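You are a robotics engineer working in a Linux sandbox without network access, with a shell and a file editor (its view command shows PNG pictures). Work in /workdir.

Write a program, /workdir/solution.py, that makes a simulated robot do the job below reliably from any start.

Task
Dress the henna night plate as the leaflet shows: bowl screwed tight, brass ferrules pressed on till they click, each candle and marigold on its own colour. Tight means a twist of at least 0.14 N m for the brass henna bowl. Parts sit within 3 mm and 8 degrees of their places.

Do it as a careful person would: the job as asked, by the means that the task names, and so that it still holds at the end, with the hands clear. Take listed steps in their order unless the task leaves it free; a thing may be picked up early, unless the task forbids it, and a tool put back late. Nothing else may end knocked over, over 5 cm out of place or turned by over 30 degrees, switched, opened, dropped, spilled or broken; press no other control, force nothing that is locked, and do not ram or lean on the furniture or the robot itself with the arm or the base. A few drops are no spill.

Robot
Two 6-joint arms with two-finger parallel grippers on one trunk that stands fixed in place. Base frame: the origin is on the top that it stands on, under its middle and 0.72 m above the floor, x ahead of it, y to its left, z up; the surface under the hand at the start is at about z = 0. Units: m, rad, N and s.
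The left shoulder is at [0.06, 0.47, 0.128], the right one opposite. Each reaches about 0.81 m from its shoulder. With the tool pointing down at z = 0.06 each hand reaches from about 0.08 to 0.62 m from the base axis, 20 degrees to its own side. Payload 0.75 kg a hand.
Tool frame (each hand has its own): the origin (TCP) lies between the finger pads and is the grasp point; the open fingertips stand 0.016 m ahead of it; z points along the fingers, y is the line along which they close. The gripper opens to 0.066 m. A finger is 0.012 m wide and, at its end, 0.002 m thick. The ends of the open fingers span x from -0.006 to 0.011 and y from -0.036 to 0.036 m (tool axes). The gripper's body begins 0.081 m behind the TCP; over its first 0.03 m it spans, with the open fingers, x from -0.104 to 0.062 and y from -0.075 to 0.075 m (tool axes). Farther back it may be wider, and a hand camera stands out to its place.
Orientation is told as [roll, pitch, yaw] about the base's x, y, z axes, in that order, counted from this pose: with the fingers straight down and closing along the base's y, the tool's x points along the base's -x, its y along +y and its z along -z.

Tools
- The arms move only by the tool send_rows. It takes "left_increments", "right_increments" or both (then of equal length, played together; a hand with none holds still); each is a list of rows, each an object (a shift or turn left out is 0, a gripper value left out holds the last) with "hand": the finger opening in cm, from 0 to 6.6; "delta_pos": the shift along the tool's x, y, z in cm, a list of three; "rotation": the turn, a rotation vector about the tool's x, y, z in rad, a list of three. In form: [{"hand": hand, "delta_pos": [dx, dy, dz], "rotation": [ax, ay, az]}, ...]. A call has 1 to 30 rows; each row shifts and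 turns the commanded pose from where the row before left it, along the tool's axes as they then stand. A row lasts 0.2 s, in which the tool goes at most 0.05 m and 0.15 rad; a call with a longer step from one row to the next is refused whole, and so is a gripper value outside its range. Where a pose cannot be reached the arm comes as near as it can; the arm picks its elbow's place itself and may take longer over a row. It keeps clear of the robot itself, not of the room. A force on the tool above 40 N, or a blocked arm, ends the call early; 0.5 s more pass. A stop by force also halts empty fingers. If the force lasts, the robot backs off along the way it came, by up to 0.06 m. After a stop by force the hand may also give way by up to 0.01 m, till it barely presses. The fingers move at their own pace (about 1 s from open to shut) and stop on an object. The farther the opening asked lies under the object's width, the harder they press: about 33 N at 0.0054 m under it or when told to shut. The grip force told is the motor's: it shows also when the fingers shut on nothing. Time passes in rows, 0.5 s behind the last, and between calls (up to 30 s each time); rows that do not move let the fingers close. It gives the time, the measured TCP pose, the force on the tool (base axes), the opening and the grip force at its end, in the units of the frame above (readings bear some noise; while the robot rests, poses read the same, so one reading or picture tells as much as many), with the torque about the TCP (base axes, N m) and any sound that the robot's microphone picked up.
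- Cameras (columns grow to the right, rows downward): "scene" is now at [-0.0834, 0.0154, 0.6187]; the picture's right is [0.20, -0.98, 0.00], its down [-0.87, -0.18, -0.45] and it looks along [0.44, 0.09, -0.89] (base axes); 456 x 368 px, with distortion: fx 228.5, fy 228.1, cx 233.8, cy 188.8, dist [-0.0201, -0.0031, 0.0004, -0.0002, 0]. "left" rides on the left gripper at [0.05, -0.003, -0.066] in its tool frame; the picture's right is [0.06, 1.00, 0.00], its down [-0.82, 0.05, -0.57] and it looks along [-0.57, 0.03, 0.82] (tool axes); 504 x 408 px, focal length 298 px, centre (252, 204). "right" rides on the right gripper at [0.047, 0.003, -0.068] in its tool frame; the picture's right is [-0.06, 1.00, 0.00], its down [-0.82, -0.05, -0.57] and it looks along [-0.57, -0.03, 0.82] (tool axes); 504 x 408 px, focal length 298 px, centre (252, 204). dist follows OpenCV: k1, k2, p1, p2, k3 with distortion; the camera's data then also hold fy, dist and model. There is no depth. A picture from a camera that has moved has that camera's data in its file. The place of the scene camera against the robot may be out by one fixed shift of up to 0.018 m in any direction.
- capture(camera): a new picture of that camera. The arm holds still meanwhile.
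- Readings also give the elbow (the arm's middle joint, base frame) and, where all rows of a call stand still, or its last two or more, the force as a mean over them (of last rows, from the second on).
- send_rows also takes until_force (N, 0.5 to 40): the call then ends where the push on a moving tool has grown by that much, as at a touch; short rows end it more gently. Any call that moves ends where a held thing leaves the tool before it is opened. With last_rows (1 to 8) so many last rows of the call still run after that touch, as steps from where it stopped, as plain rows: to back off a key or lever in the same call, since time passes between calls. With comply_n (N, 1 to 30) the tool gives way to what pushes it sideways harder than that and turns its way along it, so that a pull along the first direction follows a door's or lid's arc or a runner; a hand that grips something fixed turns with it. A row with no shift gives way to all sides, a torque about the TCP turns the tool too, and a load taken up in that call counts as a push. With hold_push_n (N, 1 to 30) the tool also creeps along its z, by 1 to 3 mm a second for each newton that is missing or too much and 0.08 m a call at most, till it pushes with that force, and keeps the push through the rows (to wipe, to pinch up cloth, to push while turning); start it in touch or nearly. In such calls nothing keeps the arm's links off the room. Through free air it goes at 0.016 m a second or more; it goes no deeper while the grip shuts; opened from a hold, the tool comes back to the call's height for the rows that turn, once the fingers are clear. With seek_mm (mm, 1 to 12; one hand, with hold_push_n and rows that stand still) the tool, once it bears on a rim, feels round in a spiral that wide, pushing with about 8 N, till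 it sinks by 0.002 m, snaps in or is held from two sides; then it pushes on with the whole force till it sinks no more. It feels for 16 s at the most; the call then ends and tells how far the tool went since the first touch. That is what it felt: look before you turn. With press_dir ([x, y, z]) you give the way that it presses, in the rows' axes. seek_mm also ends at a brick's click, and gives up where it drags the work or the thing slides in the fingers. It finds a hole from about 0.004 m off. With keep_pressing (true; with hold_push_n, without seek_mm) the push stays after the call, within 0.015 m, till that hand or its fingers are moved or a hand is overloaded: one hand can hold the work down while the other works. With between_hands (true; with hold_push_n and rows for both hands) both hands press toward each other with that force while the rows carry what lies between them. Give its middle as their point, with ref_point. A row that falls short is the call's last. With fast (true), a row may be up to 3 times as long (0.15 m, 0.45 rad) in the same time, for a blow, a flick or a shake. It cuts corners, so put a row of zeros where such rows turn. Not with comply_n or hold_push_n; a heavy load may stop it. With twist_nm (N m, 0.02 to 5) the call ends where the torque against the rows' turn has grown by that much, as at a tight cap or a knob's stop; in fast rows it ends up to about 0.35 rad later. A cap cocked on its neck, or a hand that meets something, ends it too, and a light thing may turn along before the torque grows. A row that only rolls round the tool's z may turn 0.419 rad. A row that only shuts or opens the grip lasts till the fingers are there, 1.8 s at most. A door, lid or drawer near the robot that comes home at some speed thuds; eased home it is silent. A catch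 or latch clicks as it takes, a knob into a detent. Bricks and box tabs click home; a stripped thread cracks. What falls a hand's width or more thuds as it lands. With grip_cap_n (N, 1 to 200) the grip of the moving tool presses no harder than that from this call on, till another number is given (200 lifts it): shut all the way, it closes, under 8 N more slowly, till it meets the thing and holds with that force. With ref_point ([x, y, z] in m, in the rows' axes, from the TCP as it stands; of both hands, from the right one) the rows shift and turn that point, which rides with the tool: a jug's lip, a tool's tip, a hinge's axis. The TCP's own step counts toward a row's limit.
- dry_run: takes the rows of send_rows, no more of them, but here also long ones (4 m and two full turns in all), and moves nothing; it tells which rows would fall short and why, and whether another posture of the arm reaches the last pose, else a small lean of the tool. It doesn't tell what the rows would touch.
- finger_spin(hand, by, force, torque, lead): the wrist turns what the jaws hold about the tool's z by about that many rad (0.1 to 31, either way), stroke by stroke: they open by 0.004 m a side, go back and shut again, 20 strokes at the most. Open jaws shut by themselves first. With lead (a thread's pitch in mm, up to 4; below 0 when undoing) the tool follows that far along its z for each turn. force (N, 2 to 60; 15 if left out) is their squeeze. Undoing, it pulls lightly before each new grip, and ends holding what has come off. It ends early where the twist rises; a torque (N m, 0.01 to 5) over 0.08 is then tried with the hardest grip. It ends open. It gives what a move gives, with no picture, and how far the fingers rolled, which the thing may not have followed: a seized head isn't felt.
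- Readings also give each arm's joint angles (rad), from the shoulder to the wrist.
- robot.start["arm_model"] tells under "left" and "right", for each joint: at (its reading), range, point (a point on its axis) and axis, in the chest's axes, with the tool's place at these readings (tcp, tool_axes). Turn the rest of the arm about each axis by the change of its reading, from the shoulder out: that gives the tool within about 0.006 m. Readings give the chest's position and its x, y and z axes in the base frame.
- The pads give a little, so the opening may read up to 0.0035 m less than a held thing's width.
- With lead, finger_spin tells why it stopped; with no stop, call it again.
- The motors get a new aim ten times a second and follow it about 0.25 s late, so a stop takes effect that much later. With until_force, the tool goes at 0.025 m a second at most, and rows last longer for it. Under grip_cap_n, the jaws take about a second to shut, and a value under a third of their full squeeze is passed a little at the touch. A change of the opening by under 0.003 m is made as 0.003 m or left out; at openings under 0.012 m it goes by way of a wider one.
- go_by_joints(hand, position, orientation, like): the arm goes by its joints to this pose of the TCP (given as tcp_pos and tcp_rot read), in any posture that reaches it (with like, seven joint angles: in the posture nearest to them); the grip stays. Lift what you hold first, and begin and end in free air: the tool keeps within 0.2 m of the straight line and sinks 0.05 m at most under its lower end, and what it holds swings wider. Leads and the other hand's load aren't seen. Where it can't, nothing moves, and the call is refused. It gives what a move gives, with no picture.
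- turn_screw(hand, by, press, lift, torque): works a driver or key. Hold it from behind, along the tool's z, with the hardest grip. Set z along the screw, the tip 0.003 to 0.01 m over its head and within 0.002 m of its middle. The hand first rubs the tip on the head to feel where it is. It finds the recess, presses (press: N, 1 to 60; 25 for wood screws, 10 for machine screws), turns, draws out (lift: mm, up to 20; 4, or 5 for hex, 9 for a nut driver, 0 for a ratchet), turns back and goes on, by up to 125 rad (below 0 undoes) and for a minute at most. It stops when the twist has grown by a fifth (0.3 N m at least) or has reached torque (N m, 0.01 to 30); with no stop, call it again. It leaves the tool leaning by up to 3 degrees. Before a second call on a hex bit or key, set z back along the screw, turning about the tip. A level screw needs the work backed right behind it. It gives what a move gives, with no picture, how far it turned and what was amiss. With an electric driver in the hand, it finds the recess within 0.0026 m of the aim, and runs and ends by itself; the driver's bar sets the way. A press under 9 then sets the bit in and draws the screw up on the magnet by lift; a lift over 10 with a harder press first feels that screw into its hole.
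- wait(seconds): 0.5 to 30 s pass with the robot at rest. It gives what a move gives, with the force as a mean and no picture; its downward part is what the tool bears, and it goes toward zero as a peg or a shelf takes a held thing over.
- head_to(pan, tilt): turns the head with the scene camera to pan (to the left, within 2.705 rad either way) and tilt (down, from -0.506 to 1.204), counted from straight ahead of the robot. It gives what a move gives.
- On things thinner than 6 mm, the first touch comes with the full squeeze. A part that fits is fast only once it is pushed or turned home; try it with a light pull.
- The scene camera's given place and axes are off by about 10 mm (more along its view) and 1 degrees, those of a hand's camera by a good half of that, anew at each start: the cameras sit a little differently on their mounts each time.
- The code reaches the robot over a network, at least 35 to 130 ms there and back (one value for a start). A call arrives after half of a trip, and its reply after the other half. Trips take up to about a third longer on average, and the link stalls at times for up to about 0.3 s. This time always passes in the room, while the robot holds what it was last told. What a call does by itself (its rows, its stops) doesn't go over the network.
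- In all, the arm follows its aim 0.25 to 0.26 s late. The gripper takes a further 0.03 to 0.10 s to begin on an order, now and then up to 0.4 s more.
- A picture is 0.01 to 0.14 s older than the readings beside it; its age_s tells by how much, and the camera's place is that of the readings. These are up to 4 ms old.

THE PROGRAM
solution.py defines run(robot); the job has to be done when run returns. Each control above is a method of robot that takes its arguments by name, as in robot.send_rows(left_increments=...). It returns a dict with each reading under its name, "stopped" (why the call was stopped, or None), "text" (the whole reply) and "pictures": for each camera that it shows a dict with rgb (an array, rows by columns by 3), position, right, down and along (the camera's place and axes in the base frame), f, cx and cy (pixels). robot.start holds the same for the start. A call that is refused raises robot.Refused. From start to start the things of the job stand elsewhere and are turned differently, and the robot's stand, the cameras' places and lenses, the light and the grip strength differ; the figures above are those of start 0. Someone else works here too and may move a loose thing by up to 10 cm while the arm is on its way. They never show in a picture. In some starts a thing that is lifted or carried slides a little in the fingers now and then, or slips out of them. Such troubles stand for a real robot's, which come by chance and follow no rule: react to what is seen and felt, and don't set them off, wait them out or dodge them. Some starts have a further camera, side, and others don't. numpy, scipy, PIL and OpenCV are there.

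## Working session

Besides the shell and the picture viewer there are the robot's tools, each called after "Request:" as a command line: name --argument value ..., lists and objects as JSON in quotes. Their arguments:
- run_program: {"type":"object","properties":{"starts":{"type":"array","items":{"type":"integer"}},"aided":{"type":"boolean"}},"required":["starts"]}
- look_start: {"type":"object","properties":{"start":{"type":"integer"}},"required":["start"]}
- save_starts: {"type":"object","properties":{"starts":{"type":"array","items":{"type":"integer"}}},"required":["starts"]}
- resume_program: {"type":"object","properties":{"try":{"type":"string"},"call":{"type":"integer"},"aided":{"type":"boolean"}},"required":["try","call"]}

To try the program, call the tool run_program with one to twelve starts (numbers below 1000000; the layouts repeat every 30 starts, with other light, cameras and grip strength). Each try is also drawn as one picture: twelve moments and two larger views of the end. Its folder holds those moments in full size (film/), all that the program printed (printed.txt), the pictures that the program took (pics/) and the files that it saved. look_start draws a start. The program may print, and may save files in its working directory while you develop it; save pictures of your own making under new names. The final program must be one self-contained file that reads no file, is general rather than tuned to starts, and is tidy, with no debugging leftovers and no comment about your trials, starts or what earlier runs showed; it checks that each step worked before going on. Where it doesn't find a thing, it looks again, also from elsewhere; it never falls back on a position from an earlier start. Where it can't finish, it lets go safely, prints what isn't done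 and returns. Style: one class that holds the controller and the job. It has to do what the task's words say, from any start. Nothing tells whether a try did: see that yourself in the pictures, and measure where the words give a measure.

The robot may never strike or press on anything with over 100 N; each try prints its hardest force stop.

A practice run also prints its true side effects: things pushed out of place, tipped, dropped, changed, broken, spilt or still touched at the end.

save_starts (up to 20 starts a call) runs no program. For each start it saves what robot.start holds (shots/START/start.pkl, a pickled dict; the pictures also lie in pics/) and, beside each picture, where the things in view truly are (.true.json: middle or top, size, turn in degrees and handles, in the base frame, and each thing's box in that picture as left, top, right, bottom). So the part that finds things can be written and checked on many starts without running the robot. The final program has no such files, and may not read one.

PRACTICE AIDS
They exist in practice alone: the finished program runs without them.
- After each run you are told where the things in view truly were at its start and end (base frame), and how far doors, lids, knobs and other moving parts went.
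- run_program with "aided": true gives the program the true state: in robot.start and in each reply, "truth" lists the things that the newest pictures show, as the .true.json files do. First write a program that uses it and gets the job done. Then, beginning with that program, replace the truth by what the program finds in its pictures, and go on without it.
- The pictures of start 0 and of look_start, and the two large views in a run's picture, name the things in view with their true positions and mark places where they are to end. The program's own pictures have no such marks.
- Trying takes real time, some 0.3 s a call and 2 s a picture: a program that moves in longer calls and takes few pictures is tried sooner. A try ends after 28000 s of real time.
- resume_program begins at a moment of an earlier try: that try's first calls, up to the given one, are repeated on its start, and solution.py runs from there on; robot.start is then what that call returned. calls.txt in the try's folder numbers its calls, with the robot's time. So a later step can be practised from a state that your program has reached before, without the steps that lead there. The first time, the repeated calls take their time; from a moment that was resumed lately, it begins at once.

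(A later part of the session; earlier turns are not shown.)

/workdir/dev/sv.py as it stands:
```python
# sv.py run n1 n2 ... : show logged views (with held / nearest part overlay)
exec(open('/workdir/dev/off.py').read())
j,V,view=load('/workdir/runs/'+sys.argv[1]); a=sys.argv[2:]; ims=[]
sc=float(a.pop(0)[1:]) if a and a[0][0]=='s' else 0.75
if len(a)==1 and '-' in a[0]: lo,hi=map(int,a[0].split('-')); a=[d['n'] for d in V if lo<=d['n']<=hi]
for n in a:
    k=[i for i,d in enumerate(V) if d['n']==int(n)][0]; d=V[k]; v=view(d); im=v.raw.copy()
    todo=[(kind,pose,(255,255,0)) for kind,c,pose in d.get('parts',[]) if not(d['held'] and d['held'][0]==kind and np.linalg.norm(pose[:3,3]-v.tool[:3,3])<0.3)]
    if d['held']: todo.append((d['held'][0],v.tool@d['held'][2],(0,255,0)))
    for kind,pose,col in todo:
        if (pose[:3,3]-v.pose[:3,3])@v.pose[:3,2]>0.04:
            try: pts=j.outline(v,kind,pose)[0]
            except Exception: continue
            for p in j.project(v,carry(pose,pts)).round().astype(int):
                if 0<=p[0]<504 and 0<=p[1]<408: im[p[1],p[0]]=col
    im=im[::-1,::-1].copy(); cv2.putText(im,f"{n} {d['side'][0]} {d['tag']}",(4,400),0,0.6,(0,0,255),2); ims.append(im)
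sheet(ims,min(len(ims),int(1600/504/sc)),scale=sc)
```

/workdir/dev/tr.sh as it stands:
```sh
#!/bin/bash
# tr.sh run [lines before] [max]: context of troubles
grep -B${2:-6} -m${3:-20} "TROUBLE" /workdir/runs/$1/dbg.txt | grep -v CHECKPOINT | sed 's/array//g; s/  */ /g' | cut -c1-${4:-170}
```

Request:
run_program --starts '[17,18,19,20,21,22,23,24]' --aided true

```text
start 17: the program ran to its end; ended at 1379 s after 864 calls; force stops 0; side effects: none; picture: runs/032_start17/film.png
truly, at the start (base frame, m): henna night plate middle [0.305, 0.075, 0.011], turned -90.0 degrees; candle middle [0.385, -0.145, 0.039], turned 180.0 degrees; plastic marigold middle [0.142, 0.204, 0.018], turned -37.0 degrees; candle middle [0.445, -0.145, 0.039], turned 180.0 degrees; plastic marigold middle [0.187, 0.424, 0.018], turned 77.0 degrees; candle middle [0.385, -0.205, 0.039], turned 180.0 degrees; plastic marigold middle [0.152, 0.311, 0.018], turned 40.0 degrees; candle middle [0.445, -0.205, 0.039], turned 180.0 degrees; plastic marigold middle [0.126, 0.103, 0.018], turned 172.0 degrees; brass henna bowl middle [0.457, 0.323, 0.025], turned -150.0 degrees; candle ferrule middle [0.473, -0.054, 0.013], turned -32.0 degrees; candle ferrule middle [0.2, -0.164, 0.013], turned -61.0 degrees; candle ferrule middle [0.314, -0.092, 0.013], turned -60.0 degrees; candle ferrule middle [0.55, -0.267, 0.013], turned 139.0 degrees; leaflet middle [0.612, 0.043, 0.133], turned -92.0 degrees; lac bangle middle [0.32, -0.395, 0.006], turned -90.0 degrees
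truly, at the end (base frame, m): henna night plate middle [0.303, 0.071, 0.011], turned -92.0 degrees; candle middle [0.244, 0.134, 0.058], turned -132.0 degrees; plastic marigold middle [0.306, 0.159, 0.024], turned -94.0 degrees; candle middle [0.24, 0.012, 0.058], turned -149.0 degrees; plastic marigold middle [0.39, 0.068, 0.024], turned 142.0 degrees; candle middle [0.361, 0.008, 0.058], turned -163.0 degrees; plastic marigold middle [0.299, -0.016, 0.024], turned -45.0 degrees; candle middle [0.366, 0.13, 0.058], turned -100.0 degrees; plastic marigold middle [0.215, 0.075, 0.024], turned 120.0 degrees; brass henna bowl middle [0.303, 0.071, 0.029], turned 168.0 degrees; candle ferrule middle [0.361, 0.008, 0.021], turned -157.0 degrees; candle ferrule middle [0.244, 0.134, 0.021], turned -170.0 degrees; candle ferrule middle [0.366, 0.13, 0.021], turned 87.0 degrees; candle ferrule middle [0.24, 0.013, 0.021], turned 122.0 degrees; lac bangle middle [0.32, -0.395, 0.006], turned -90.0 degrees; lac bangle middle [0.225, -0.395, 0.006], turned -90.0 degrees
Trying again: the marigold isn't where it was
The plate is dressed.

start 18: the program ran to its end; ended at 1189 s after 791 calls; force stops 0; side effects: none; picture: runs/032_start18/film.png
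truly, at the start (base frame, m): henna night plate middle [0.33, 0.087, 0.011], turned -93.0 degrees; candle middle [0.385, -0.095, 0.039], turned 180.0 degrees; plastic marigold middle [0.297, 0.54, 0.018], turned -64.0 degrees; candle middle [0.445, -0.095, 0.039], turned 180.0 degrees; plastic marigold middle [0.101, 0.159, 0.018], turned 128.0 degrees; candle middle [0.385, -0.155, 0.039], turned 180.0 degrees; plastic marigold middle [0.351, 0.286, 0.018], turned 2.0 degrees; candle middle [0.445, -0.155, 0.039], turned 180.0 degrees; plastic marigold middle [0.385, 0.406, 0.018], turned -157.0 degrees; brass henna bowl middle [0.382, 0.486, 0.025], turned 106.0 degrees; candle ferrule middle [0.229, -0.092, 0.013], turned -128.0 degrees; candle ferrule middle [0.054, 0.062, 0.013], turned 176.0 degrees; candle ferrule middle [0.157, -0.184, 0.013], turned -172.0 degrees; candle ferrule middle [0.309, -0.164, 0.013], turned 12.0 degrees; leaflet middle [0.602, 0.103, 0.133], turned -92.0 degrees; lac bangle middle [0.32, -0.345, 0.006], turned -90.0 degrees
truly, at the end (base frame, m): henna night plate middle [0.327, 0.088, 0.011], turned -93.0 degrees; candle middle [0.27, 0.152, 0.058], turned -153.0 degrees; plastic marigold middle [0.332, 0.176, 0.024], turned 148.0 degrees; candle middle [0.264, 0.03, 0.058], turned -159.0 degrees; plastic marigold middle [0.415, 0.084, 0.024], turned 113.0 degrees; candle middle [0.385, 0.024, 0.058], turned -162.0 degrees; plastic marigold middle [0.323, 0.0, 0.024], turned 114.0 degrees; candle middle [0.391, 0.146, 0.058], turned -128.0 degrees; plastic marigold middle [0.24, 0.092, 0.024], turned -101.0 degrees; brass henna bowl middle [0.327, 0.088, 0.029], turned 43.0 degrees; candle ferrule middle [0.391, 0.146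, 0.021], turned -140.0 degrees; candle ferrule middle [0.264, 0.03, 0.021], turned 178.0 degrees; candle ferrule middle [0.385, 0.024, 0.021], turned -13.0 degrees; candle ferrule middle [0.27, 0.152, 0.021], turned 146.0 degrees; kara bangle middle [0.32, -0.44, 0.008], turned -90.0 degrees; lac bangle middle [0.225, -0.44, 0.006], turned -90.0 degrees
The plate is dressed.

start 19: the program ran to its end; ended at 1389 s after 876 calls; force stops 0; side effects: none; picture: runs/032_start19/film.png
truly, at the start (base frame, m): henna night plate middle [0.305, 0.118, 0.011], turned -89.0 degrees; candle middle [0.385, -0.095, 0.039], turned 180.0 degrees; plastic marigold middle [0.448, 0.293, 0.018], turned -68.0 degrees; candle middle [0.445, -0.095, 0.039], turned 180.0 degrees; plastic marigold middle [0.401, 0.526, 0.018], turned -154.0 degrees; candle middle [0.385, -0.155, 0.039], turned 180.0 degrees; plastic marigold middle [0.098, 0.192, 0.018], turned 102.0 degrees; candle middle [0.445, -0.155, 0.039], turned 180.0 degrees; plastic marigold middle [0.267, 0.487, 0.018], turned -96.0 degrees; brass henna bowl middle [0.365, 0.409, 0.025], turned 20.0 degrees; candle ferrule middle [0.229, -0.246, 0.013], turned 66.0 degrees; candle ferrule middle [0.229, -0.077, 0.013], turned 70.0 degrees; candle ferrule middle [0.551, -0.219, 0.013], turned -15.0 degrees; leaflet middle [0.608, 0.116, 0.133], turned -86.0 degrees; lac bangle middle [0.32, -0.345, 0.006], turned -90.0 degrees; lac bangle middle [0.225, -0.345, 0.006], turned -90.0 degrees
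truly, at the end (base frame, m): henna night plate middle [0.299, 0.127, 0.011], turned -88.0 degrees; candle middle [0.236, 0.185, 0.058], turned -158.0 degrees; plastic marigold middle [0.296, 0.214, 0.024], turned -85.0 degrees; candle middle [0.358, 0.19, 0.058], turned -174.0 degrees; plastic marigold middle [0.387, 0.13, 0.024], turned 58.0 degrees; candle middle [0.362, 0.068, 0.058], turned -173.0 degrees; plastic marigold middle [0.302, 0.039, 0.024], turned 103.0 degrees; candle middle [0.24, 0.064, 0.058], turned -148.0 degrees; plastic marigold middle [0.212, 0.123, 0.024], turned 171.0 degrees; brass henna bowl middle [0.299, 0.127, 0.029], turned -33.0 degrees; candle ferrule middle [0.362, 0.068, 0.021], turned -117.0 degrees; candle ferrule middle [0.236, 0.185, 0.021], turned 27.0 degrees; candle ferrule middle [0.358, 0.19, 0.021], turned -77.0 degrees; candle ferrule middle [0.241, 0.064, 0.021], turned 99.0 degrees; kara bangle middle [0.32, -0.44, 0.008], turned -90.0 degrees; lac bangle middle [0.225, -0.44, 0.006], turned -90.0 degrees
Trying again: the ferrule isn't where it was
Trying again: the candle doesn't go into its place
The plate is dressed.

start 20: the program ran to its end; ended at 1313 s after 811 calls; force stops 0; side effects: none; picture: runs/032_start20/film.png
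truly, at the start (base frame, m): henna night plate middle [0.268, 0.044, 0.011], turned -90.0 degrees; candle middle [0.385, -0.145, 0.039], turned -180.0 degrees; plastic marigold middle [0.319, 0.236, 0.018], turned 3.0 degrees; candle middle [0.445, -0.145, 0.039], turned -180.0 degrees; plastic marigold middle [0.07, 0.144, 0.018], turned -12.0 degrees; candle middle [0.385, -0.205, 0.039], turned -180.0 degrees; plastic marigold middle [0.188, 0.247, 0.018], turned -24.0 degrees; candle middle [0.445, -0.205, 0.039], turned -180.0 degrees; plastic marigold middle [0.45, 0.247, 0.018], turned -164.0 degrees; brass henna bowl middle [0.089, 0.316, 0.025], turned -40.0 degrees; candle ferrule middle [0.281, -0.145, 0.013], turned 3.0 degrees; candle ferrule middle [0.241, -0.218, 0.013], turned -43.0 degrees; candle ferrule middle [0.092, 0.011, 0.013], turned -118.0 degrees; candle ferrule middle [0.144, -0.14, 0.013], turned 44.0 degrees; kara bangle middle [0.32, -0.49, 0.008], turned -90.0 degrees; lac bangle middle [0.32, -0.395, 0.006], turned -90.0 degrees
truly, at the end (base frame, m): henna night plate middle [0.263, 0.046, 0.011], turned -89.0 degrees; candle middle [0.325, -0.014, 0.058], turned -164.0 degrees; plastic marigold middle [0.264, -0.042, 0.024], turned -66.0 degrees; candle middle [0.323, 0.108, 0.058], turned 81.0 degrees; plastic marigold middle [0.175, 0.045, 0.024], turned -96.0 degrees; candle middle [0.201, 0.106, 0.058], turned -155.0 degrees; plastic marigold middle [0.251, 0.088, 0.024], turned -1.0 degrees; candle middle [0.203, -0.015, 0.058], turned -145.0 degrees; plastic marigold middle [0.351, 0.047, 0.024], turned 107.0 degrees; brass henna bowl middle [0.263, 0.046, 0.029], turned -26.0 degrees; candle ferrule middle [0.325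, -0.014, 0.021], turned 21.0 degrees; candle ferrule middle [0.323, 0.108, 0.021], turned -60.0 degrees; candle ferrule middle [0.203, -0.015, 0.021], turned 25.0 degrees; candle ferrule middle [0.201, 0.106, 0.021], turned -1.0 degrees; lac bangle middle [0.32, -0.395, 0.006], turned -90.0 degrees; lac bangle middle [0.225, -0.395, 0.006], turned -90.0 degrees
Trying again: the ferrule isn't properly in the hand
The plate is dressed.

start 21: the program ran to its end; ended at 1464 s after 1036 calls; force stops 0; side effects: none; picture: runs/032_start21/film.png
truly, at the start (base frame, m): henna night plate middle [0.256, 0.023, 0.011], turned -7.0 degrees; candle middle [0.385, -0.195, 0.039], turned -180.0 degrees; plastic marigold middle [0.217, 0.403, 0.018], turned 159.0 degrees; candle middle [0.445, -0.195, 0.039], turned -180.0 degrees; plastic marigold middle [0.062, 0.112, 0.018], turned 126.0 degrees; candle middle [0.385, -0.255, 0.039], turned -180.0 degrees; plastic marigold middle [0.122, 0.223, 0.018], turned 145.0 degrees; candle middle [0.445, -0.255, 0.039], turned -180.0 degrees; plastic marigold middle [0.476, 0.381, 0.018], turned 125.0 degrees; brass henna bowl middle [0.457, 0.282, 0.025], turned 156.0 degrees; candle ferrule middle [0.38, -0.342, 0.013], turned -151.0 degrees; candle ferrule middle [0.213, -0.202, 0.013], turned -99.0 degrees; candle ferrule middle [0.469, 0.151, 0.013], turned 126.0 degrees; candle ferrule middle [0.302, -0.177, 0.013], turned 3.0 degrees; leaflet middle [0.615, -0.028, 0.133], turned -93.0 degrees
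truly, at the end (base frame, m): henna night plate middle [0.258, 0.019, 0.011], turned -8.0 degrees; candle middle [0.189, -0.033, 0.058], turned -149.0 degrees; plastic marigold middle [0.345, 0.007, 0.024], turned 113.0 degrees; candle middle [0.31, -0.049, 0.058], turned -165.0 degrees; plastic marigold middle [0.269, 0.107, 0.024], turned 76.0 degrees; candle middle [0.326, 0.071, 0.058], turned 41.0 degrees; plastic marigold middle [0.171, 0.031, 0.024], turned 166.0 degrees; candle middle [0.206, 0.088, 0.058], turned -164.0 degrees; plastic marigold middle [0.246, -0.068, 0.024], turned 165.0 degrees; brass henna bowl middle [0.258, 0.019, 0.029], turned 107.0 degrees; candle ferrule middle [0.309, -0.049, 0.021], turned -13.0 degrees; candle ferrule middle [0.326, 0.071, 0.021], turned -75.0 degrees; candle ferrule middle [0.189, -0.033, 0.021], turned 153.0 degrees; candle ferrule middle [0.206, 0.088, 0.021], turned 132.0 degrees; lac bangle middle [0.32, -0.445, 0.006], turned -90.0 degrees; lac bangle middle [0.225, -0.445, 0.006], turned -90.0 degrees
Trying again: the candle doesn't go into its place
Trying again: the candle doesn't sit in its place
Trying again: the candle doesn't sit in its place
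Trying again: the candle doesn't sit in its place
Trying again: the candle doesn't sit in its place
Trying again: the candle doesn't sit in its place
Trying again: the candle doesn't sit in its place
Trying again: the candle doesn't sit in its place
Giving up: the candle doesn't sit in its place
Not done: a red candle isn't fitted.

start 22: the program ran to its end; ended at 1236 s after 805 calls; force stops 0; side effects: none; picture: runs/032_start22/film.png
truly, at the start (base frame, m): henna night plate middle [0.247, 0.014, 0.011], turned 81.0 degrees; candle middle [0.385, -0.195, 0.039], turned 180.0 degrees; plastic marigold middle [0.047, 0.124, 0.018], turned 105.0 degrees; candle middle [0.445, -0.195, 0.039], turned 180.0 degrees; plastic marigold middle [0.26, 0.396, 0.02], turned -172.0 degrees; candle middle [0.385, -0.255, 0.039], turned 180.0 degrees; plastic marigold middle [0.173, 0.393, 0.018], turned 18.0 degrees; candle middle [0.445, -0.255, 0.039], turned 180.0 degrees; plastic marigold middle [0.37, 0.285, 0.018], turned -145.0 degrees; brass henna bowl middle [0.52, 0.315, 0.025], turned 98.0 degrees; candle ferrule middle [0.508, -0.314, 0.013], turned -113.0 degrees; candle ferrule middle [0.217, -0.244, 0.013], turned -102.0 degrees; candle ferrule middle [0.438, -0.001, 0.013], turned -105.0 degrees; candle ferrule middle [0.392, -0.337, 0.013], turned 138.0 degrees; leaflet middle [0.578, 0.024, 0.133], turned -88.0 degrees; lac bangle middle [0.32, -0.445, 0.006], turned -90.0 degrees
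truly, at the end (base frame, m): henna night plate middle [0.244, 0.019, 0.011], turned 81.0 degrees; candle middle [0.192, 0.088, 0.058], turned -173.0 degrees; plastic marigold middle [0.231, -0.068, 0.024], turned 66.0 degrees; candle middle [0.175, -0.032, 0.058], turned -143.0 degrees; plastic marigold middle [0.331, 0.006, 0.024], turned 123.0 degrees; candle middle [0.295, -0.05, 0.058], turned -152.0 degrees; plastic marigold middle [0.257, 0.106, 0.024], turned 140.0 degrees; candle middle [0.313, 0.07, 0.058], turned -94.0 degrees; plastic marigold middle [0.157, 0.032, 0.024], turned -169.0 degrees; brass henna bowl middle [0.244, 0.019, 0.029], turned 48.0 degrees; candle ferrule middle [0.193, 0.088, 0.021], turned 4.0 degrees; candle ferrule middle [0.313, 0.07, 0.021], turned 122.0 degrees; candle ferrule middle [0.175, -0.032, 0.021], turned -31.0 degrees; candle ferrule middle [0.295, -0.05, 0.021], turned 173.0 degrees; lac bangle middle [0.32, -0.445, 0.006], turned -90.0 degrees; lac bangle middle [0.225, -0.445, 0.006], turned -90.0 degrees
The plate is dressed.

start 23: the program ran to its end; ended at 1238 s after 769 calls; force stops 0; side effects: none; picture: runs/032_start23/film.png
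truly, at the start (base frame, m): henna night plate middle [0.333, 0.133, 0.011], turned -88.0 degrees; candle middle [0.385, -0.095, 0.039], turned 180.0 degrees; plastic marigold middle [0.384, 0.349, 0.018], turned 102.0 degrees; candle middle [0.445, -0.095, 0.039], turned 180.0 degrees; plastic marigold middle [0.442, 0.479, 0.018], turned -49.0 degrees; candle middle [0.385, -0.155, 0.039], turned 180.0 degrees; plastic marigold middle [0.093, 0.118, 0.018], turned -87.0 degrees; candle middle [0.445, -0.155, 0.039], turned 180.0 degrees; plastic marigold middle [0.112, 0.218, 0.018], turned 54.0 degrees; brass henna bowl middle [0.326, 0.445, 0.025], turned 174.0 degrees; candle ferrule middle [0.433, -0.274, 0.013], turned 152.0 degrees; candle ferrule middle [0.222, -0.221, 0.013], turned 143.0 degrees; candle ferrule middle [0.249, -0.045, 0.013], turned 59.0 degrees; candle ferrule middle [0.285, -0.148, 0.013], turned 106.0 degrees; leaflet middle [0.599, 0.116, 0.133], turned -85.0 degrees; lac bangle middle [0.32, -0.345, 0.006], turned -90.0 degrees
truly, at the end (base frame, m): henna night plate middle [0.324, 0.144, 0.011], turned -89.0 degrees; candle middle [0.262, 0.203, 0.058], turned -164.0 degrees; plastic marigold middle [0.322, 0.232, 0.024], turned 8.0 degrees; candle middle [0.383, 0.206, 0.058], turned -168.0 degrees; plastic marigold middle [0.412, 0.146, 0.024], turned 97.0 degrees; candle middle [0.386, 0.084, 0.058], turned 166.0 degrees; plastic marigold middle [0.326, 0.056, 0.024], turned -96.0 degrees; candle middle [0.264, 0.082, 0.058], turned -150.0 degrees; plastic marigold middle [0.236, 0.142, 0.024], turned 79.0 degrees; brass henna bowl middle [0.324, 0.144, 0.029], turned 131.0 degrees; candle ferrule middle [0.265, 0.081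, 0.021], turned -89.0 degrees; candle ferrule middle [0.383, 0.206, 0.021], turned 68.0 degrees; candle ferrule middle [0.262, 0.203, 0.021], turned 38.0 degrees; candle ferrule middle [0.386, 0.085, 0.021], turned 15.0 degrees; kara bangle middle [0.32, -0.44, 0.008], turned -90.0 degrees; lac bangle middle [0.225, -0.44, 0.006], turned -90.0 degrees
Trying again: the pose is out of the arm's reach
The plate is dressed.

start 24: the program ran to its end; ended at 843 s after 448 calls; force stops 0; side effects: none; picture: runs/032_start24/film.png
truly, at the start (base frame, m): henna night plate middle [0.323, 0.041, 0.011], turned -4.0 degrees; candle middle [0.385, -0.195, 0.039], turned 180.0 degrees; candle middle [0.445, -0.195, 0.039], turned 180.0 degrees; candle middle [0.385, -0.255, 0.039], turned 180.0 degrees; plastic marigold middle [0.059, 0.241, 0.018], turned -166.0 degrees; plastic marigold middle [0.334, 0.244, 0.018], turned 131.0 degrees; brass henna bowl middle [0.421, 0.331, 0.025], turned 165.0 degrees; candle ferrule middle [0.135, 0.053, 0.013], turned -64.0 degrees; candle ferrule middle [0.149, -0.171, 0.013], turned -44.0 degrees; candle ferrule middle [0.479, -0.374, 0.013], turned -33.0 degrees; candle ferrule middle [0.404, -0.152, 0.013], turned 60.0 degrees; leaflet middle [0.586, -0.033, 0.133], turned -88.0 degrees; lac bangle middle [0.32, -0.445, 0.006], turned -90.0 degrees; lac bangle middle [0.225, -0.445, 0.006], turned -90.0 degrees
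truly, at the end (base frame, m): henna night plate middle [0.316, 0.043, 0.011], turned -3.0 degrees; candle middle [0.385, -0.195, 0.039], turned 180.0 degrees; candle middle [0.445, -0.195, 0.039], turned 180.0 degrees; candle middle [0.385, -0.255, 0.039], turned 180.0 degrees; plastic marigold middle [0.059, 0.241, 0.018], turned -166.0 degrees; brass henna bowl middle [0.316, 0.043, 0.029], turned 121.0 degrees; candle ferrule middle [0.38, 0.101, 0.021], turned -39.0 degrees; candle ferrule middle [0.259, 0.107, 0.021], turned 6.0 degrees; candle ferrule middle [0.252, -0.014, 0.021], turned -111.0 degrees; candle ferrule middle [0.404, -0.152, 0.013], turned 60.0 degrees; lac bangle middle [0.32, -0.445, 0.006], turned -90.0 degrees; lac bangle middle [0.225, -0.445, 0.006], turned -90.0 degrees; kara bangle middle [0.32, -0.54, 0.008], turned -90.0 degrees; lac bangle middle [0.225, -0.54, 0.006], turned -90.0 degrees; post cap middle [0.32, -0.635, 0.013], turned 180.0 degrees; kara bangle middle [0.225, -0.635, 0.008], turned -90.0 degrees
Trying again: no grip gets the ferrule to its place
Trying again: no grip gets the ferrule to its place
Trying again: no grip gets the ferrule to its place
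Trying again: no grip gets the ferrule to its place
Trying again: no grip gets the ferrule to its place
Trying again: no grip gets the ferrule to its place
Trying again: no grip gets the ferrule to its place
Trying again: no grip gets the ferrule to its place
Giving up: no grip gets the ferrule to its place
Not done: a brass ferrule isn't fitted; a orange marigold isn't fitted; a pink marigold isn't fitted; a orange marigold isn't fitted; a pink marigold isn't fitted; a red candle isn't fitted; a green candle isn't fitted; a red candle isn't fitted; a green candle isn't fitted.
```

```bash
cd /workdir && grep -nE "marigold|doubt|TROUB" runs/032_start20/dbg.txt | cut -c1-175 | grep -vE " held " | tail -48
```

```text
101:#249 t492 TROUBLE the ferrule isn't properly in the hand
305:#554 t973 inspect marigold pink [0.0706 0.1464 0.0244] -> [0.0706 0.1463 0.0262] [-0.0003 -0.0023  1.    ] q 0.61 ([0.07, 0.144, 0.018], -12.0, 0)
306:#554 t973 plan marigold pink ('right', np.int64(30), False) 0.18 None
307:#558 t988 standing marigold [-0.2  0.3 -1.7] [-0.0011  0.0008  1.    ] q 0.68 col 0.75 low -0.0004
327:#581 t1012 standing marigold [ 0.5 -0.4  0.3] [-0.0033 -0.0058  1.    ] q 0.68 col 0.92 low 0.0058
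328:#581 t1012 seated marigold [-0.3 -0.5  0.3] [-0.2 -0.3]
329:#581 t1012 CHECKPOINT secure marigold
330:#581 t1012 CHECKPOINT fitted marigold
331:#586 t1022 inspect marigold pink [0.4506 0.2495 0.0258] -> [0.4506 0.2495 0.0253] [ 0.0007 -0.0012  1.    ] q 0.58 ([0.45, 0.247, 0.018], -164.0, 0)
332:#586 t1022 plan marigold pink ('left', np.int64(30), False) 0.35 None
333:#589 t1032 standing marigold [ 0.  -0.3  0.5] [0.0023 0.0002 1.    ] q 0.65 col 0.75 low 0.0008
354:#609 t1053 standing marigold [-0.1 -0.5  0.5] [-0.0014  0.0032  1.    ] q 0.55 col 0.89 low 0.0067
355:#609 t1053 seated marigold [-0.6  0.   0.5] [-0.1  0.2]
356:#609 t1053 CHECKPOINT secure marigold
357:#609 t1053 CHECKPOINT fitted marigold
358:#614 t1060 inspect marigold orange [0.1886 0.2493 0.0257] -> [0.1886 0.2491 0.0261] [0.0014 0.0018 1.    ] q 0.65 ([0.188, 0.247, 0.018], -24.0, 0)
359:#614 t1060 plan marigold orange ('left', np.int64(30), False) 0.26 None
360:#617 t1066 standing marigold [ 0.2 -0.2 -0.4] [ 0.0044 -0.0024  1.    ] q 0.62 col 0.87 low 0.0007
389:#645 t1093 standing marigold [0.5 1.7 3.4] [0.0198 0.0571 0.9982] q 0.46 col 0.37 low 0.0096
390:#645 t1093 seated marigold [0.3 0.  3.5] [1.1 3.3]
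391:#645 t1093 CHECKPOINT secure marigold
392:#645 t1093 CHECKPOINT fitted marigold
393:#650 t1099 inspect marigold orange [0.3191 0.238  0.0256] -> [0.3192 0.2375 0.0259] [-0.0035 -0.0013  1.    ] q 0.63 ([0.319, 0.236, 0.018], 3.0, 0)
394:#650 t1099 plan marigold orange ('left', np.int64(30), False) 0.7 None
395:#653 t1106 standing marigold [ 0.1 -0.6 -0.3] [ 0.0019 -0.0085  1.    ] q 0.69 col 0.88 low 0.0006
416:#677 t1132 standing marigold [-0.1 -0.4  0.8] [0.0019 0.0006 1.    ] q 0.51 col 0.86 low 0.0072
417:#677 t1132 seated marigold [-0.3  0.1  0.8] [0.1 0. ]
418:#677 t1132 CHECKPOINT secure marigold
419:#677 t1132 CHECKPOINT fitted marigold
532:#810 t1309 standing marigold [ 0.1 -0.1  0.9] [0.0018 0.0037 1.    ] q 0.69 col 0.87 low 0.0069
533:#810 t1309 seated marigold [-0.2 -0.1  0.9] [0.1 0.2]
535:#810 t1309 standing marigold [ 0.6 -0.9 -0.1] [-0.0011 -0.0033  1.    ] q 0.66 col 0.82 low 0.0058
536:#810 t1309 seated marigold [-0.8 -0.6 -0.1] [-0.1 -0.2]
538:#810 t1309 standing marigold [-2.1 -2.4 -0.1] [ 0.0005 -0.0012  1.    ] q 0.36 col 0.00 low 0.0060
539:#810 t1309 seated marigold [-2.4  2.1 -0.1] [ 0.  -0.1]
541:#810 t1309 standing marigold [-0.2 -0.1  0.7] [-0.0009 -0.0026  1.    ] q 0.55 col 0.68 low 0.0066
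542:#810 t1309 seated marigold [-0.   0.2  0.7] [-0.1 -0.1]
```

View /workdir/runs/032_start20/film.png

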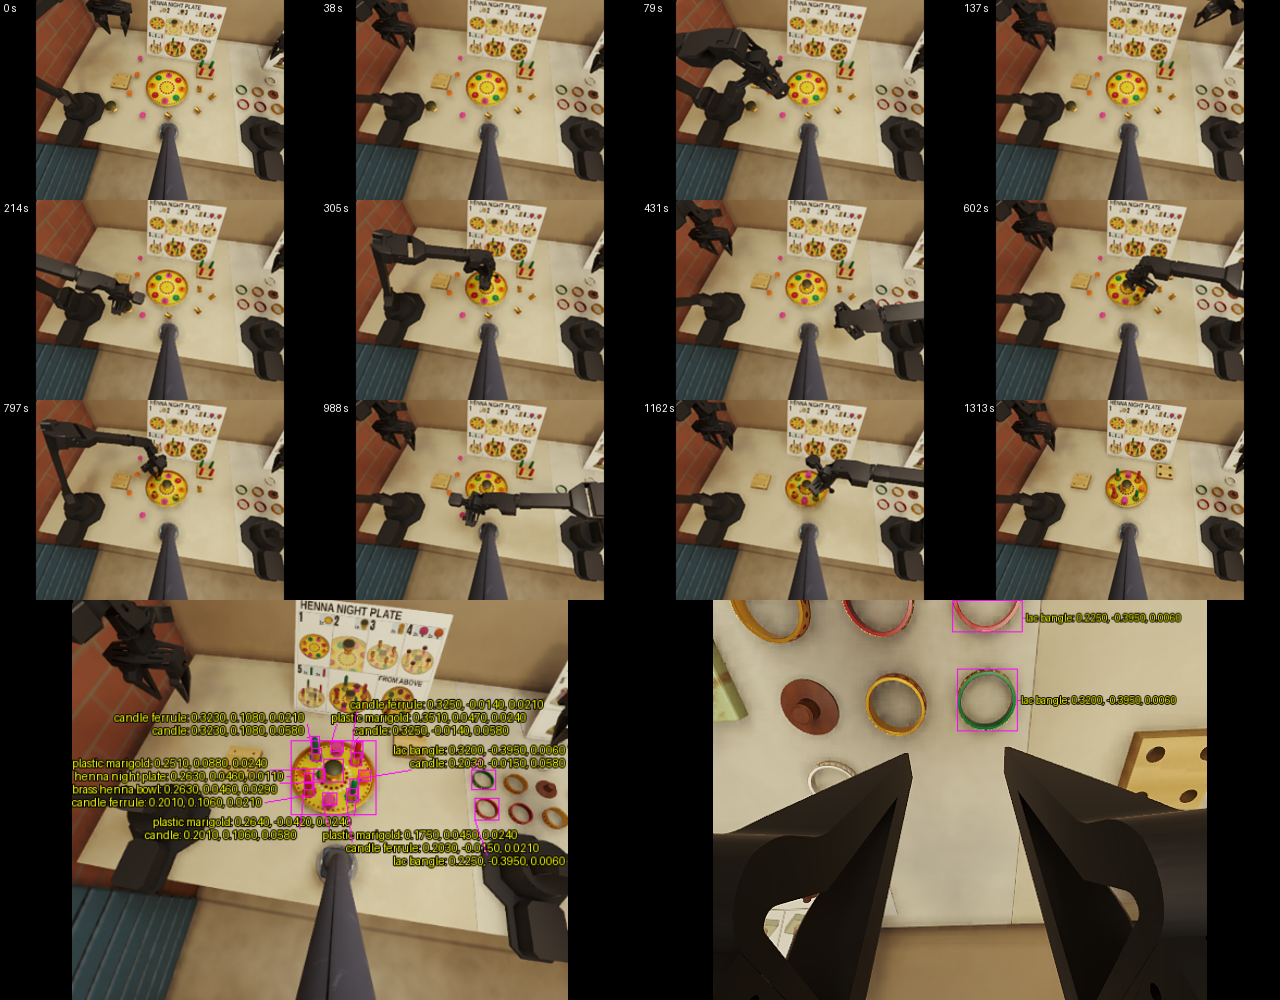

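```bash
cd /workdir && sed -n 360,392p runs/032_start20/dbg.txt | cut -c1-150; python3 dev/sv.py 032_start20 s0.75 620-646 ; cp dev/a.png dev/b.png; python3 dev/sv.py 032_start20 s1.5 645 810
```

```text
#617 t1066 standing marigold [ 0.2 -0.2 -0.4] [ 0.0044 -0.0024  1.    ] q 0.62 col 0.87 low 0.0007
#618 t1068 at l [189.  249.4  31.8] roll -1.78 F [1.8, 0.5, 3.5] M [0.05, 0.18, -0.13] op 0.048 0.0 
#619 t1069 shut l [187.6 249.7  30.6] roll -1.76 F [2.3, -0.6, 0.8] M [-0.09, 0.18, -0.02] op 0.031 13.1 
#621 t1071 held marigold [2.7 0.2 4.9] [-0.498 -0.025 -0.867] q 0.72 op 0.031
#623 t1075 held marigold [2.6 0.3 4.9] [-0.508 -0.022 -0.861] q 0.65 op 0.031
#623 t1075 plate [ 0.2  0.3 -0.2] moved 0.5 24
#624 t1076 over rel [ 0.4 -0.9 23.9] [0.1 0.1] F [1.4, -0.4, 2.7] 
#625 t1076 held marigold [4.9 0.2 1.8] [-0.579 -0.022 -0.815] q 0.49 op 0.031
#625 t1076 plate [ 0.1 -0.2 -0. ] moved 0.3 19
#626 t1078 over rel [-0.  -0.1 19.5] [-0.2  0. ] F [0.5, -0.6, 3.8] 
#627 t1078 z17.0 rel [-0.4 -0.1 19. ] [0.1 0. ] F [0.2, 1.3, 7.8] 
#628 t1079 z14.5 rel [-2.2 -0.4 18.4] [ 0.4 -0.1] F [-0.2, 1.2, 9.2] 
#629 t1079 held marigold [ 6.9  0.  -1.8] [-0.734 -0.022 -0.679] q 0.54 op 0.031
#629 t1079 plate [ 0.2 -0.2 -0.2] moved 0.4 20
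#629 t1079 sunk rel [ 6.6 -0.7 20.8] [-11.3   0.9] F [-0.2, 1.2, 9.2] 
#631 t1082 over rel [ 0.1 -0.3 23.9] [-0.2 -0. ] F [0.4, -1.3, 3.2] 
#632 t1082 held marigold [ 6.   0.  -0.3] [-0.72  -0.022 -0.693] q 0.41 op 0.031
#632 t1082 plate [-0.3  0.1  0.3] moved 0.5 34
#635 t1085 over rel [ 0.1  0.2 19.9] [0.2 0.1] F [-4.8, 4.5, 1.0] 
#636 t1085 z17.2 rel [ 0.4 -0.4 17.7] [0.5 0.3] F [1.7, -0.1, 3.0] 
#637 t1086 z14.6 rel [-0.3 -1.  14.8] [0.5 0.4] F [0.9, -0.9, 2.9] 
#638 t1087 z12.0 rel [-0.6 -1.  11.6] [0.4 0.2] F [0.6, -0.9, 3.2] 
#639 t1088 z8.2 rel [-1.1 -1.2  8.3] [0.5 0.2] F [0.0, -1.1, 3.3] 
#640 t1089 z4.9 rel [-1.8 -1.4  5.5] [0.7 0.1] F [-0.4, -1.1, 4.0] 
#641 t1090 z1.5 rel [-2.9 -1.5  3.9] [1.  0.1] F [-1.8, 0.5, 8.0] 
#642 t1090 held marigold [ 6.4 -0.  -1.6] [-0.791 -0.02  -0.611] q 0.39 op 0.031
#642 t1090 plate [ 0.2 -0.2 -0.2] moved 0.4 17
#642 t1090 sunk rel [ 1.2 -1.5  4.8] [-5.2  0.4] F [-1.8, 0.5, 8.0] 
#645 t1093 plate [-0.1  0.2  0.3] moved 0.5 41
#645 t1093 standing marigold [0.5 1.7 3.4] [0.0198 0.0571 0.9982] q 0.46 col 0.37 low 0.0096
#645 t1093 seated marigold [0.3 0.  3.5] [1.1 3.3]
#645 t1093 CHECKPOINT secure marigold
#645 t1093 CHECKPOINT fitted marigold
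```

View /workdir/dev/b.png

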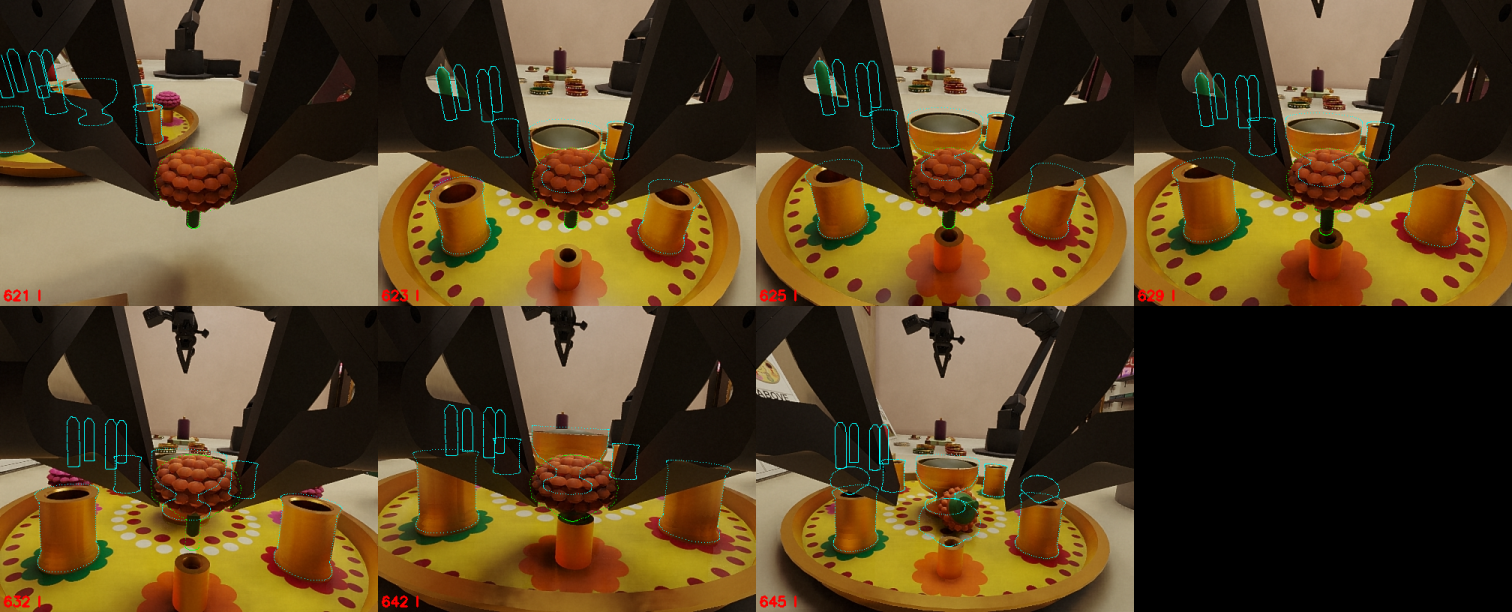

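View /workdir/dev/a.png

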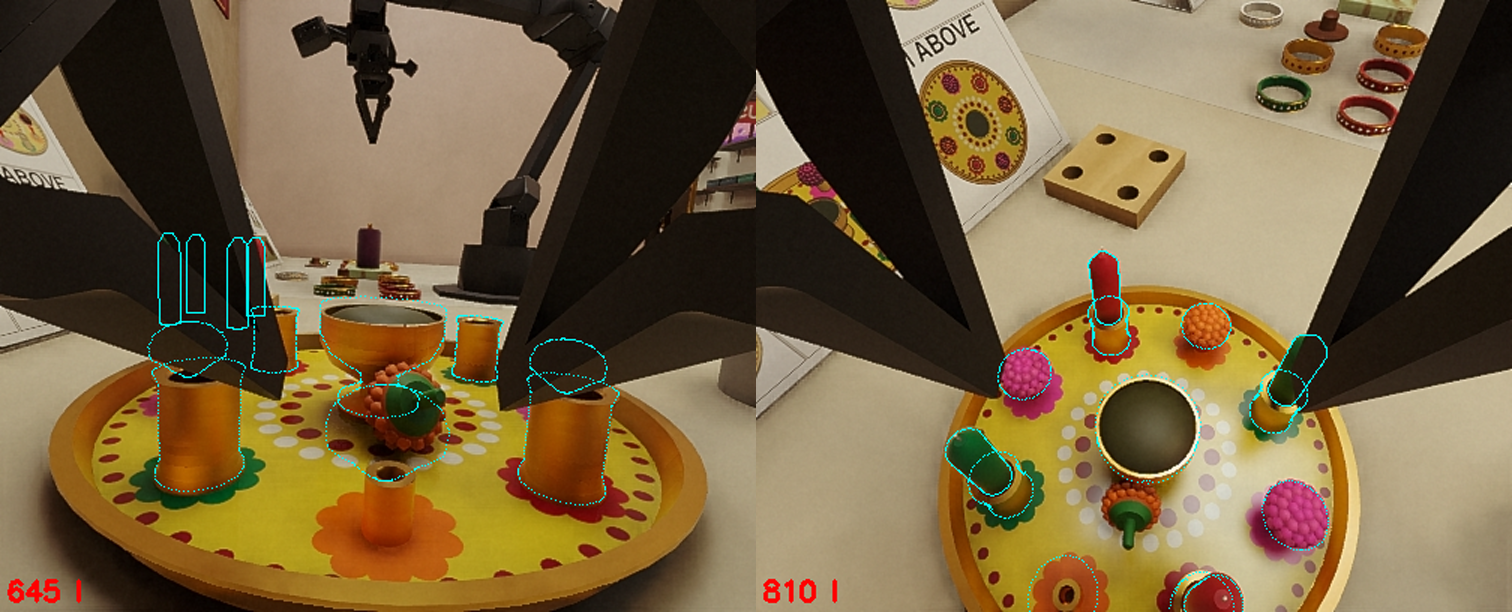

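```bash
cd /workdir && cat dev/t18.py; dev/tr.sh 032_start21 26 2 150; dev/tr.sh 032_start19 26 2 150 | tail -26
```

```text
# in-hand fit from perturbed priors: spread of the foot
exec(open('/workdir/dev/off.py').read())
kinds=sys.argv[1].split(','); step=int(sys.argv[2]); res={}
ims=[]
for run in sys.argv[3:]:
  j,V,view=load('/workdir/runs/'+run); j.say=lambda *a:None
  W=[d for d in V if d['held'] and d['held'][0] in kinds and d['opening']>0.01][::step]
  for d in W:
    v=view(d); j.plate=d['plate']; kind,col,ih=d['held']; g=carry(ih,SHAPES[kind].grip*UP); feet=[]; poses=[]
    for a,dz in ((0,0),(0.08,0),(-0.08,0),(0.17,0),(-0.17,0),(0,0.004),(0,-0.004)):
        P=frame(g+dz*ih[:3,2],ry(a))@frame(-g)@ih
        part=SimpleNamespace(kind=kind,colour=col,in_hand=P,pose=None,place=None); j.arm[v.side].held=part; j.look=lambda s:v
        try: j.see_held(v.side); feet.append(part.in_hand[:3,3]); poses.append(part.pose)
        except Trouble: feet.append(np.full(3,1.0)); poses.append(v.tool@P)
    feet=np.array(feet); med=np.median(feet,0); e=feet-med; e-=0.6*np.outer(e@ih[:3,2],ih[:3,2]); e=1000*np.linalg.norm(e,axis=1)
    res.setdefault((kind,col),[]).append(e)
    if (e>1.5).sum()>=2 and len(ims)<12:
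        c=j.project(v,carry(poses[0],0.01*UP)); M=np.array([[2,0,-2*(c[0]-65)],[0,2,-2*(c[1]-65)]],float); im=cv2.warpAffine(v.raw,M,(260,260),flags=cv2.INTER_CUBIC)
        for pose,cl in ((poses[e.argmax()],(0,0,255)),(poses[e.argmin()],(255,255,0))):
            for p in j.project(v,carry(pose,j.outline(v,kind,pose)[0])): cv2.circle(im,tuple(int(round(x)) for x in M@np.r_[p,1]),1,cl,-1)
        im=im[::-1,::-1].copy(); cv2.putText(im,run[-2:]+' %d'%d['n'],(4,20),0,0.6,(0,0,255),2); ims.append(im)
for k,E in res.items():
    E=np.array(E); print(k,len(E),'median',np.median(E,0).round(2),'>1mm',(E>1).mean(0).round(2),'>2mm',(E>2).mean(0).round(2))
if ims: sheet(ims,min(6,len(ims)))
#752 t1127 over rel [-0.5 -0.5 42.3] [0. 0.2] F [-6.2, -12.8, -2.6] 
#753 t1127 held candle [ 7.1 -0.4 8.5] [ 0.299 0.035 -0.954] q 0.76 op 0.0167
#753 t1127 plate [-0.3 0.1 -0.2] moved 0.4 21
#758 t1131 over rel [-0.1 -0.8 36.4] [0. 0.1] F [-5.5, -10.0, 0.3] 
#759 t1132 z33.9 rel [-0.3 -3.6 35.4] [0.3 0.7] F [4.1, 6.6, 11.0] 
#760 t1133 z31.5 rel [ 0.8 -5.8 35.1] [0.1 1.3] F [2.0, 4.9, 9.4] 
#761 t1150 TEXT send_rows ['the right tool went since the first touch: [0.0, 0.0008, -0.0042]']
#761 t1150 seek rel [ 0.4 -7.3 30.9] [0.4 1.9] F [1.4, 3.0, 9.2] 
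#762 t1150 z27.6 rel [ 1. -9. 30.8] [0.3 2.3] F [0.6, 2.1, 7.0] 
#763 t1150 held candle [10.3 -0.5 4.7] [ 0.37 0.032 -0.928] q 0.69 op 0.0167
#763 t1150 plate [ 0.6 -0.1 0.1] moved 0.6 19
#763 t1150 sunk rel [ 1.1 -6.7 35.2] [ 1.5 -1.9] F [0.6, 2.1, 7.0] 
#766 t1153 over rel [ 0.7 -0.1 39.3] [-0.1 0.1] F [0.6, 2.7, 3.3] 
#767 t1153 held candle [13.1 -0.5 0.3] [ 0.292 0.016 -0.956] q 0.79 op 0.0167
#767 t1153 plate [-0.2 0.1 -0. ] moved 0.5 18
#772 t1158 over rel [-0.1 -1.8 36.7] [0.1 0.4] F [-7.5, -12.7, -2.2] 
#773 t1158 z34.2 rel [-0.6 -1.9 32.7] [0.2 0.3] F [0.8, 2.0, 2.6] 
#774 t1159 z31.6 rel [-0.4 -1.5 30.5] [0.1 0.2] F [-2.8, -4.9, 1.4] 
#775 t1160 z29.0 rel [-1.6 -0.6 26.3] [0.1 0.1] F [2.5, 2.8, 4.2] 
#776 t1161 z23.4 rel [-3.1 -0.2 22.7] [0.3 0.1] F [0.5, 0.3, 3.9] 
#777 t1161 z20.4 rel [-4.3 0.5 20.3] [0.3 0.1] F [2.0, 1.2, 5.0] 
#778 t1162 z17.5 rel [-5.2 1.4 16.9] [0.4 0. ] F [2.0, 1.8, 4.7] 
#779 t1163 z14.5 rel [-6.3 2. 14.1] [0.4 0. ] F [2.3, 2.3, 5.1] 
#780 t1163 held candle [11.8 -0.2 4.1] [ 0.302 0.005 -0.953] q 0.89 op 0.0167
#780 t1163 plate [0.3 0. 0.2] moved 0.6 10
#780 t1163 sunk rel [-7.2 2.6 10.3] [ 1.3 -0.3] F [2.3, 2.3, 5.1] 
#781 t1164 TROUBLE the candle doesn't go into its place
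--
#809 t1219 near l foot [100.1 138.3 9.4] roll -0.73 F [-1.2, 0.5, 8.1] M [0.16, 0.0, 0.11] op 0.0167 19.9 
#810 t1220 down l foot [101.6 135.9 9.2] roll -0.73 F [-2.4, 2.0, 23.7] M [0.32, -0.11, 0.08] op 0.017 20.4 
#817 t1233 inspect candle red [0.1007 0.1361 0.0492] -> [0.1017 0.1378 0.0456] [0.0072 0.0053 1. ] q 0.65 ([0.1, 0.137, 0.039], 34.0, 180)
#817 t1233 plan candle red ('left', np.int64(20), False) 0.06 None
#820 t1241 standing candle [0.1 2. 1.4] [-0.0051 0.0404 0.9992] q 0.71 col 0.90 low 0.0067
#822 t1243 at l [101.9 141. 72.7] roll 0.24 F [0.8, -7.4, -1.8] M [-0.09, -0.07, 0.0] op 0.034 0.0 
#823 t1245 shut l [101. 140.9 72.4] roll 0.24 F [1.1, -7.4, -1.4] M [-0.07, -0.06, -0.03] op 0.0167 19.2 
#825 t1246 held candle [ 6.4 0.3 10.7] [-0.274 0.013 -0.962] q 0.79 op 0.0167
#827 t1253 held candle [3.9 0.2 8. ] [-0.337 0.01 -0.942] q 0.79 op 0.0167
#827 t1253 plate [-0.1 0.5 -0.4] moved 0.8 13
#829 t1255 over rel [ 0.2 0.4 41. ] [ 0.2 -0.1] F [6.0, -9.3, 0.7] 
#830 t1255 held candle [4. 0.2 8.4] [-0.332 0.008 -0.943] q 0.80 op 0.0167
#830 t1255 plate [-0. -0. 0.5] moved 0.6 14
#834 t1258 over rel [-0. -0. 36.] [ 0.3 -0. ] F [-4.5, 6.1, -0.8] 
#835 t1259 z33.7 rel [ 0. 0.1 34.8] [ 0.1 -0. ] F [-1.6, 0.7, 6.3] 
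#836 t1260 z31.3 rel [ 0. 0. 30.7] [0. 0.2] F [-0.2, -2.0, 5.1] 
#837 t1261 z29.0 rel [ 0.1 -0.2 27.6] [-0.1 0.3] F [-0.7, 0.3, 2.8] 
#838 t1262 z24.3 rel [ 0.1 -0.1 23.9] [-0. 0.4] F [-0.3, -1.5, 3.9] 
#839 t1262 z21.0 rel [-0.5 0.5 23.2] [0.1 0.2] F [-1.0, 0.7, 8.6] 
#840 t1263 z17.8 rel [-1.7 1.6 23.2] [ 0.5 -0. ] F [-2.0, 2.1, 13.5] 
#841 t1263 held candle [7.4 0.3 8.9] [-0.218 0.006 -0.976] q 0.64 op 0.0167
#841 t1263 plate [ 0.5 -0.2 -0.1] moved 0.6 16
#841 t1263 sunk rel [-4.1 3.5 22. ] [ 5.6 -4.3] F [-2.0, 2.1, 13.5] 
#844 t1267 plate [-0.6 0.1 0.2] moved 0.8 15
#844 t1267 standing candle [-2.5 2.4 5. ] [-0.0162 0.0172 0.9997] q 0.50 col 0.91 low 0.0241
#844 t1267 seated candle [ 2. -1.4 5. ] [-0.9 1. ]
#844 t1267 TROUBLE the candle doesn't sit in its place
#744 t1184 held candle [0.6 0. 9.1] [-0.721 0.005 -0.693] q 0.87 op 0.0168
#744 t1184 plate [ 0.2 0.1 -0.1] moved 0.5 11
#745 t1186 over rel [ 0. -0.4 36.8] [0.2 0.3] F [1.8, -1.1, 2.5] 
#746 t1186 z34.2 rel [ 1. -1.1 34.2] [-0.1 0.1] F [1.3, 0.0, 3.7] 
#747 t1187 z31.6 rel [ 0.2 -1.8 33.2] [0.1 0.3] F [0.8, 0.5, 6.3] 
#748 t1188 z29.0 rel [-0.9 -2.7 33.1] [0.5 0.2] F [-0.6, 1.2, 8.9] 
#749 t1205 TEXT send_rows ['the left tool went since the first touch: [0.0044, -0.0021, -0.0031]']
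#749 t1205 seek rel [-3.4 -6.4 30.1] [ 0.7 -0.4] F [-0.4, -0.3, 8.5] 
#750 t1206 z27.0 rel [-4.2 -7.7 30.1] [0.9 0.1] F [-0.5, 0.1, 6.6] 
#751 t1206 held candle [-1.7 0.1 7. ] [-0.742 0.016 -0.67 ] q 0.83 op 0.0168
#751 t1206 plate [0.2 0. 0.2] moved 0.3 13
#751 t1206 sunk rel [-2.7 -6.5 33.1] [-0.8 -1. ] F [-0.5, 0.1, 6.6] 
#753 t1208 over rel [-0.1 -0.5 41.3] [-0.1 0.1] F [6.7, -3.5, -2.1] 
#754 t1208 held candle [-2. 0.1 7.2] [-0.748 0.018 -0.663] q 0.87 op 0.0168
#754 t1208 plate [-0. 0. 0.] moved 0.3 12
#759 t1212 over rel [-0.1 -0.9 36.6] [0.1 0.1] F [0.3, -2.0, 3.3] 
#760 t1213 z34.0 rel [-0.3 -0.3 33.7] [0.2 0. ] F [0.5, 0.4, 3.8] 
#761 t1213 z31.5 rel [-0.6 -0.6 32.9] [ 0.4 -0. ] F [0.4, 1.0, 5.3] 
#762 t1214 z29.0 rel [-1.9 -1.1 33.3] [ 0.9 -0. ] F [-1.1, 2.5, 9.0] 
#763 t1231 TEXT send_rows ['the left tool went since the first touch: [-0.0003, 0.0019, -0.0029]']
#763 t1231 seek rel [-0.3 -1.5 30.3] [1.3 0. ] F [-3.0, 0.7, 5.8] 
#764 t1232 z27.1 rel [-1.2 -1.6 30.3] [1.4 0.1] F [-1.8, 1.0, 7.9] 
#765 t1232 held candle [-4.2 0.1 5.2] [-0.737 0.007 -0.676] q 0.80 op 0.0168
#765 t1232 plate [-0.1 -0.3 -0.1] moved 0.4 12
#765 t1232 sunk rel [-1.6 -2.5 33.4] [2. 0.9] F [-1.8, 1.0, 7.9] 
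#766 t1233 TROUBLE the candle doesn't go into its place
```

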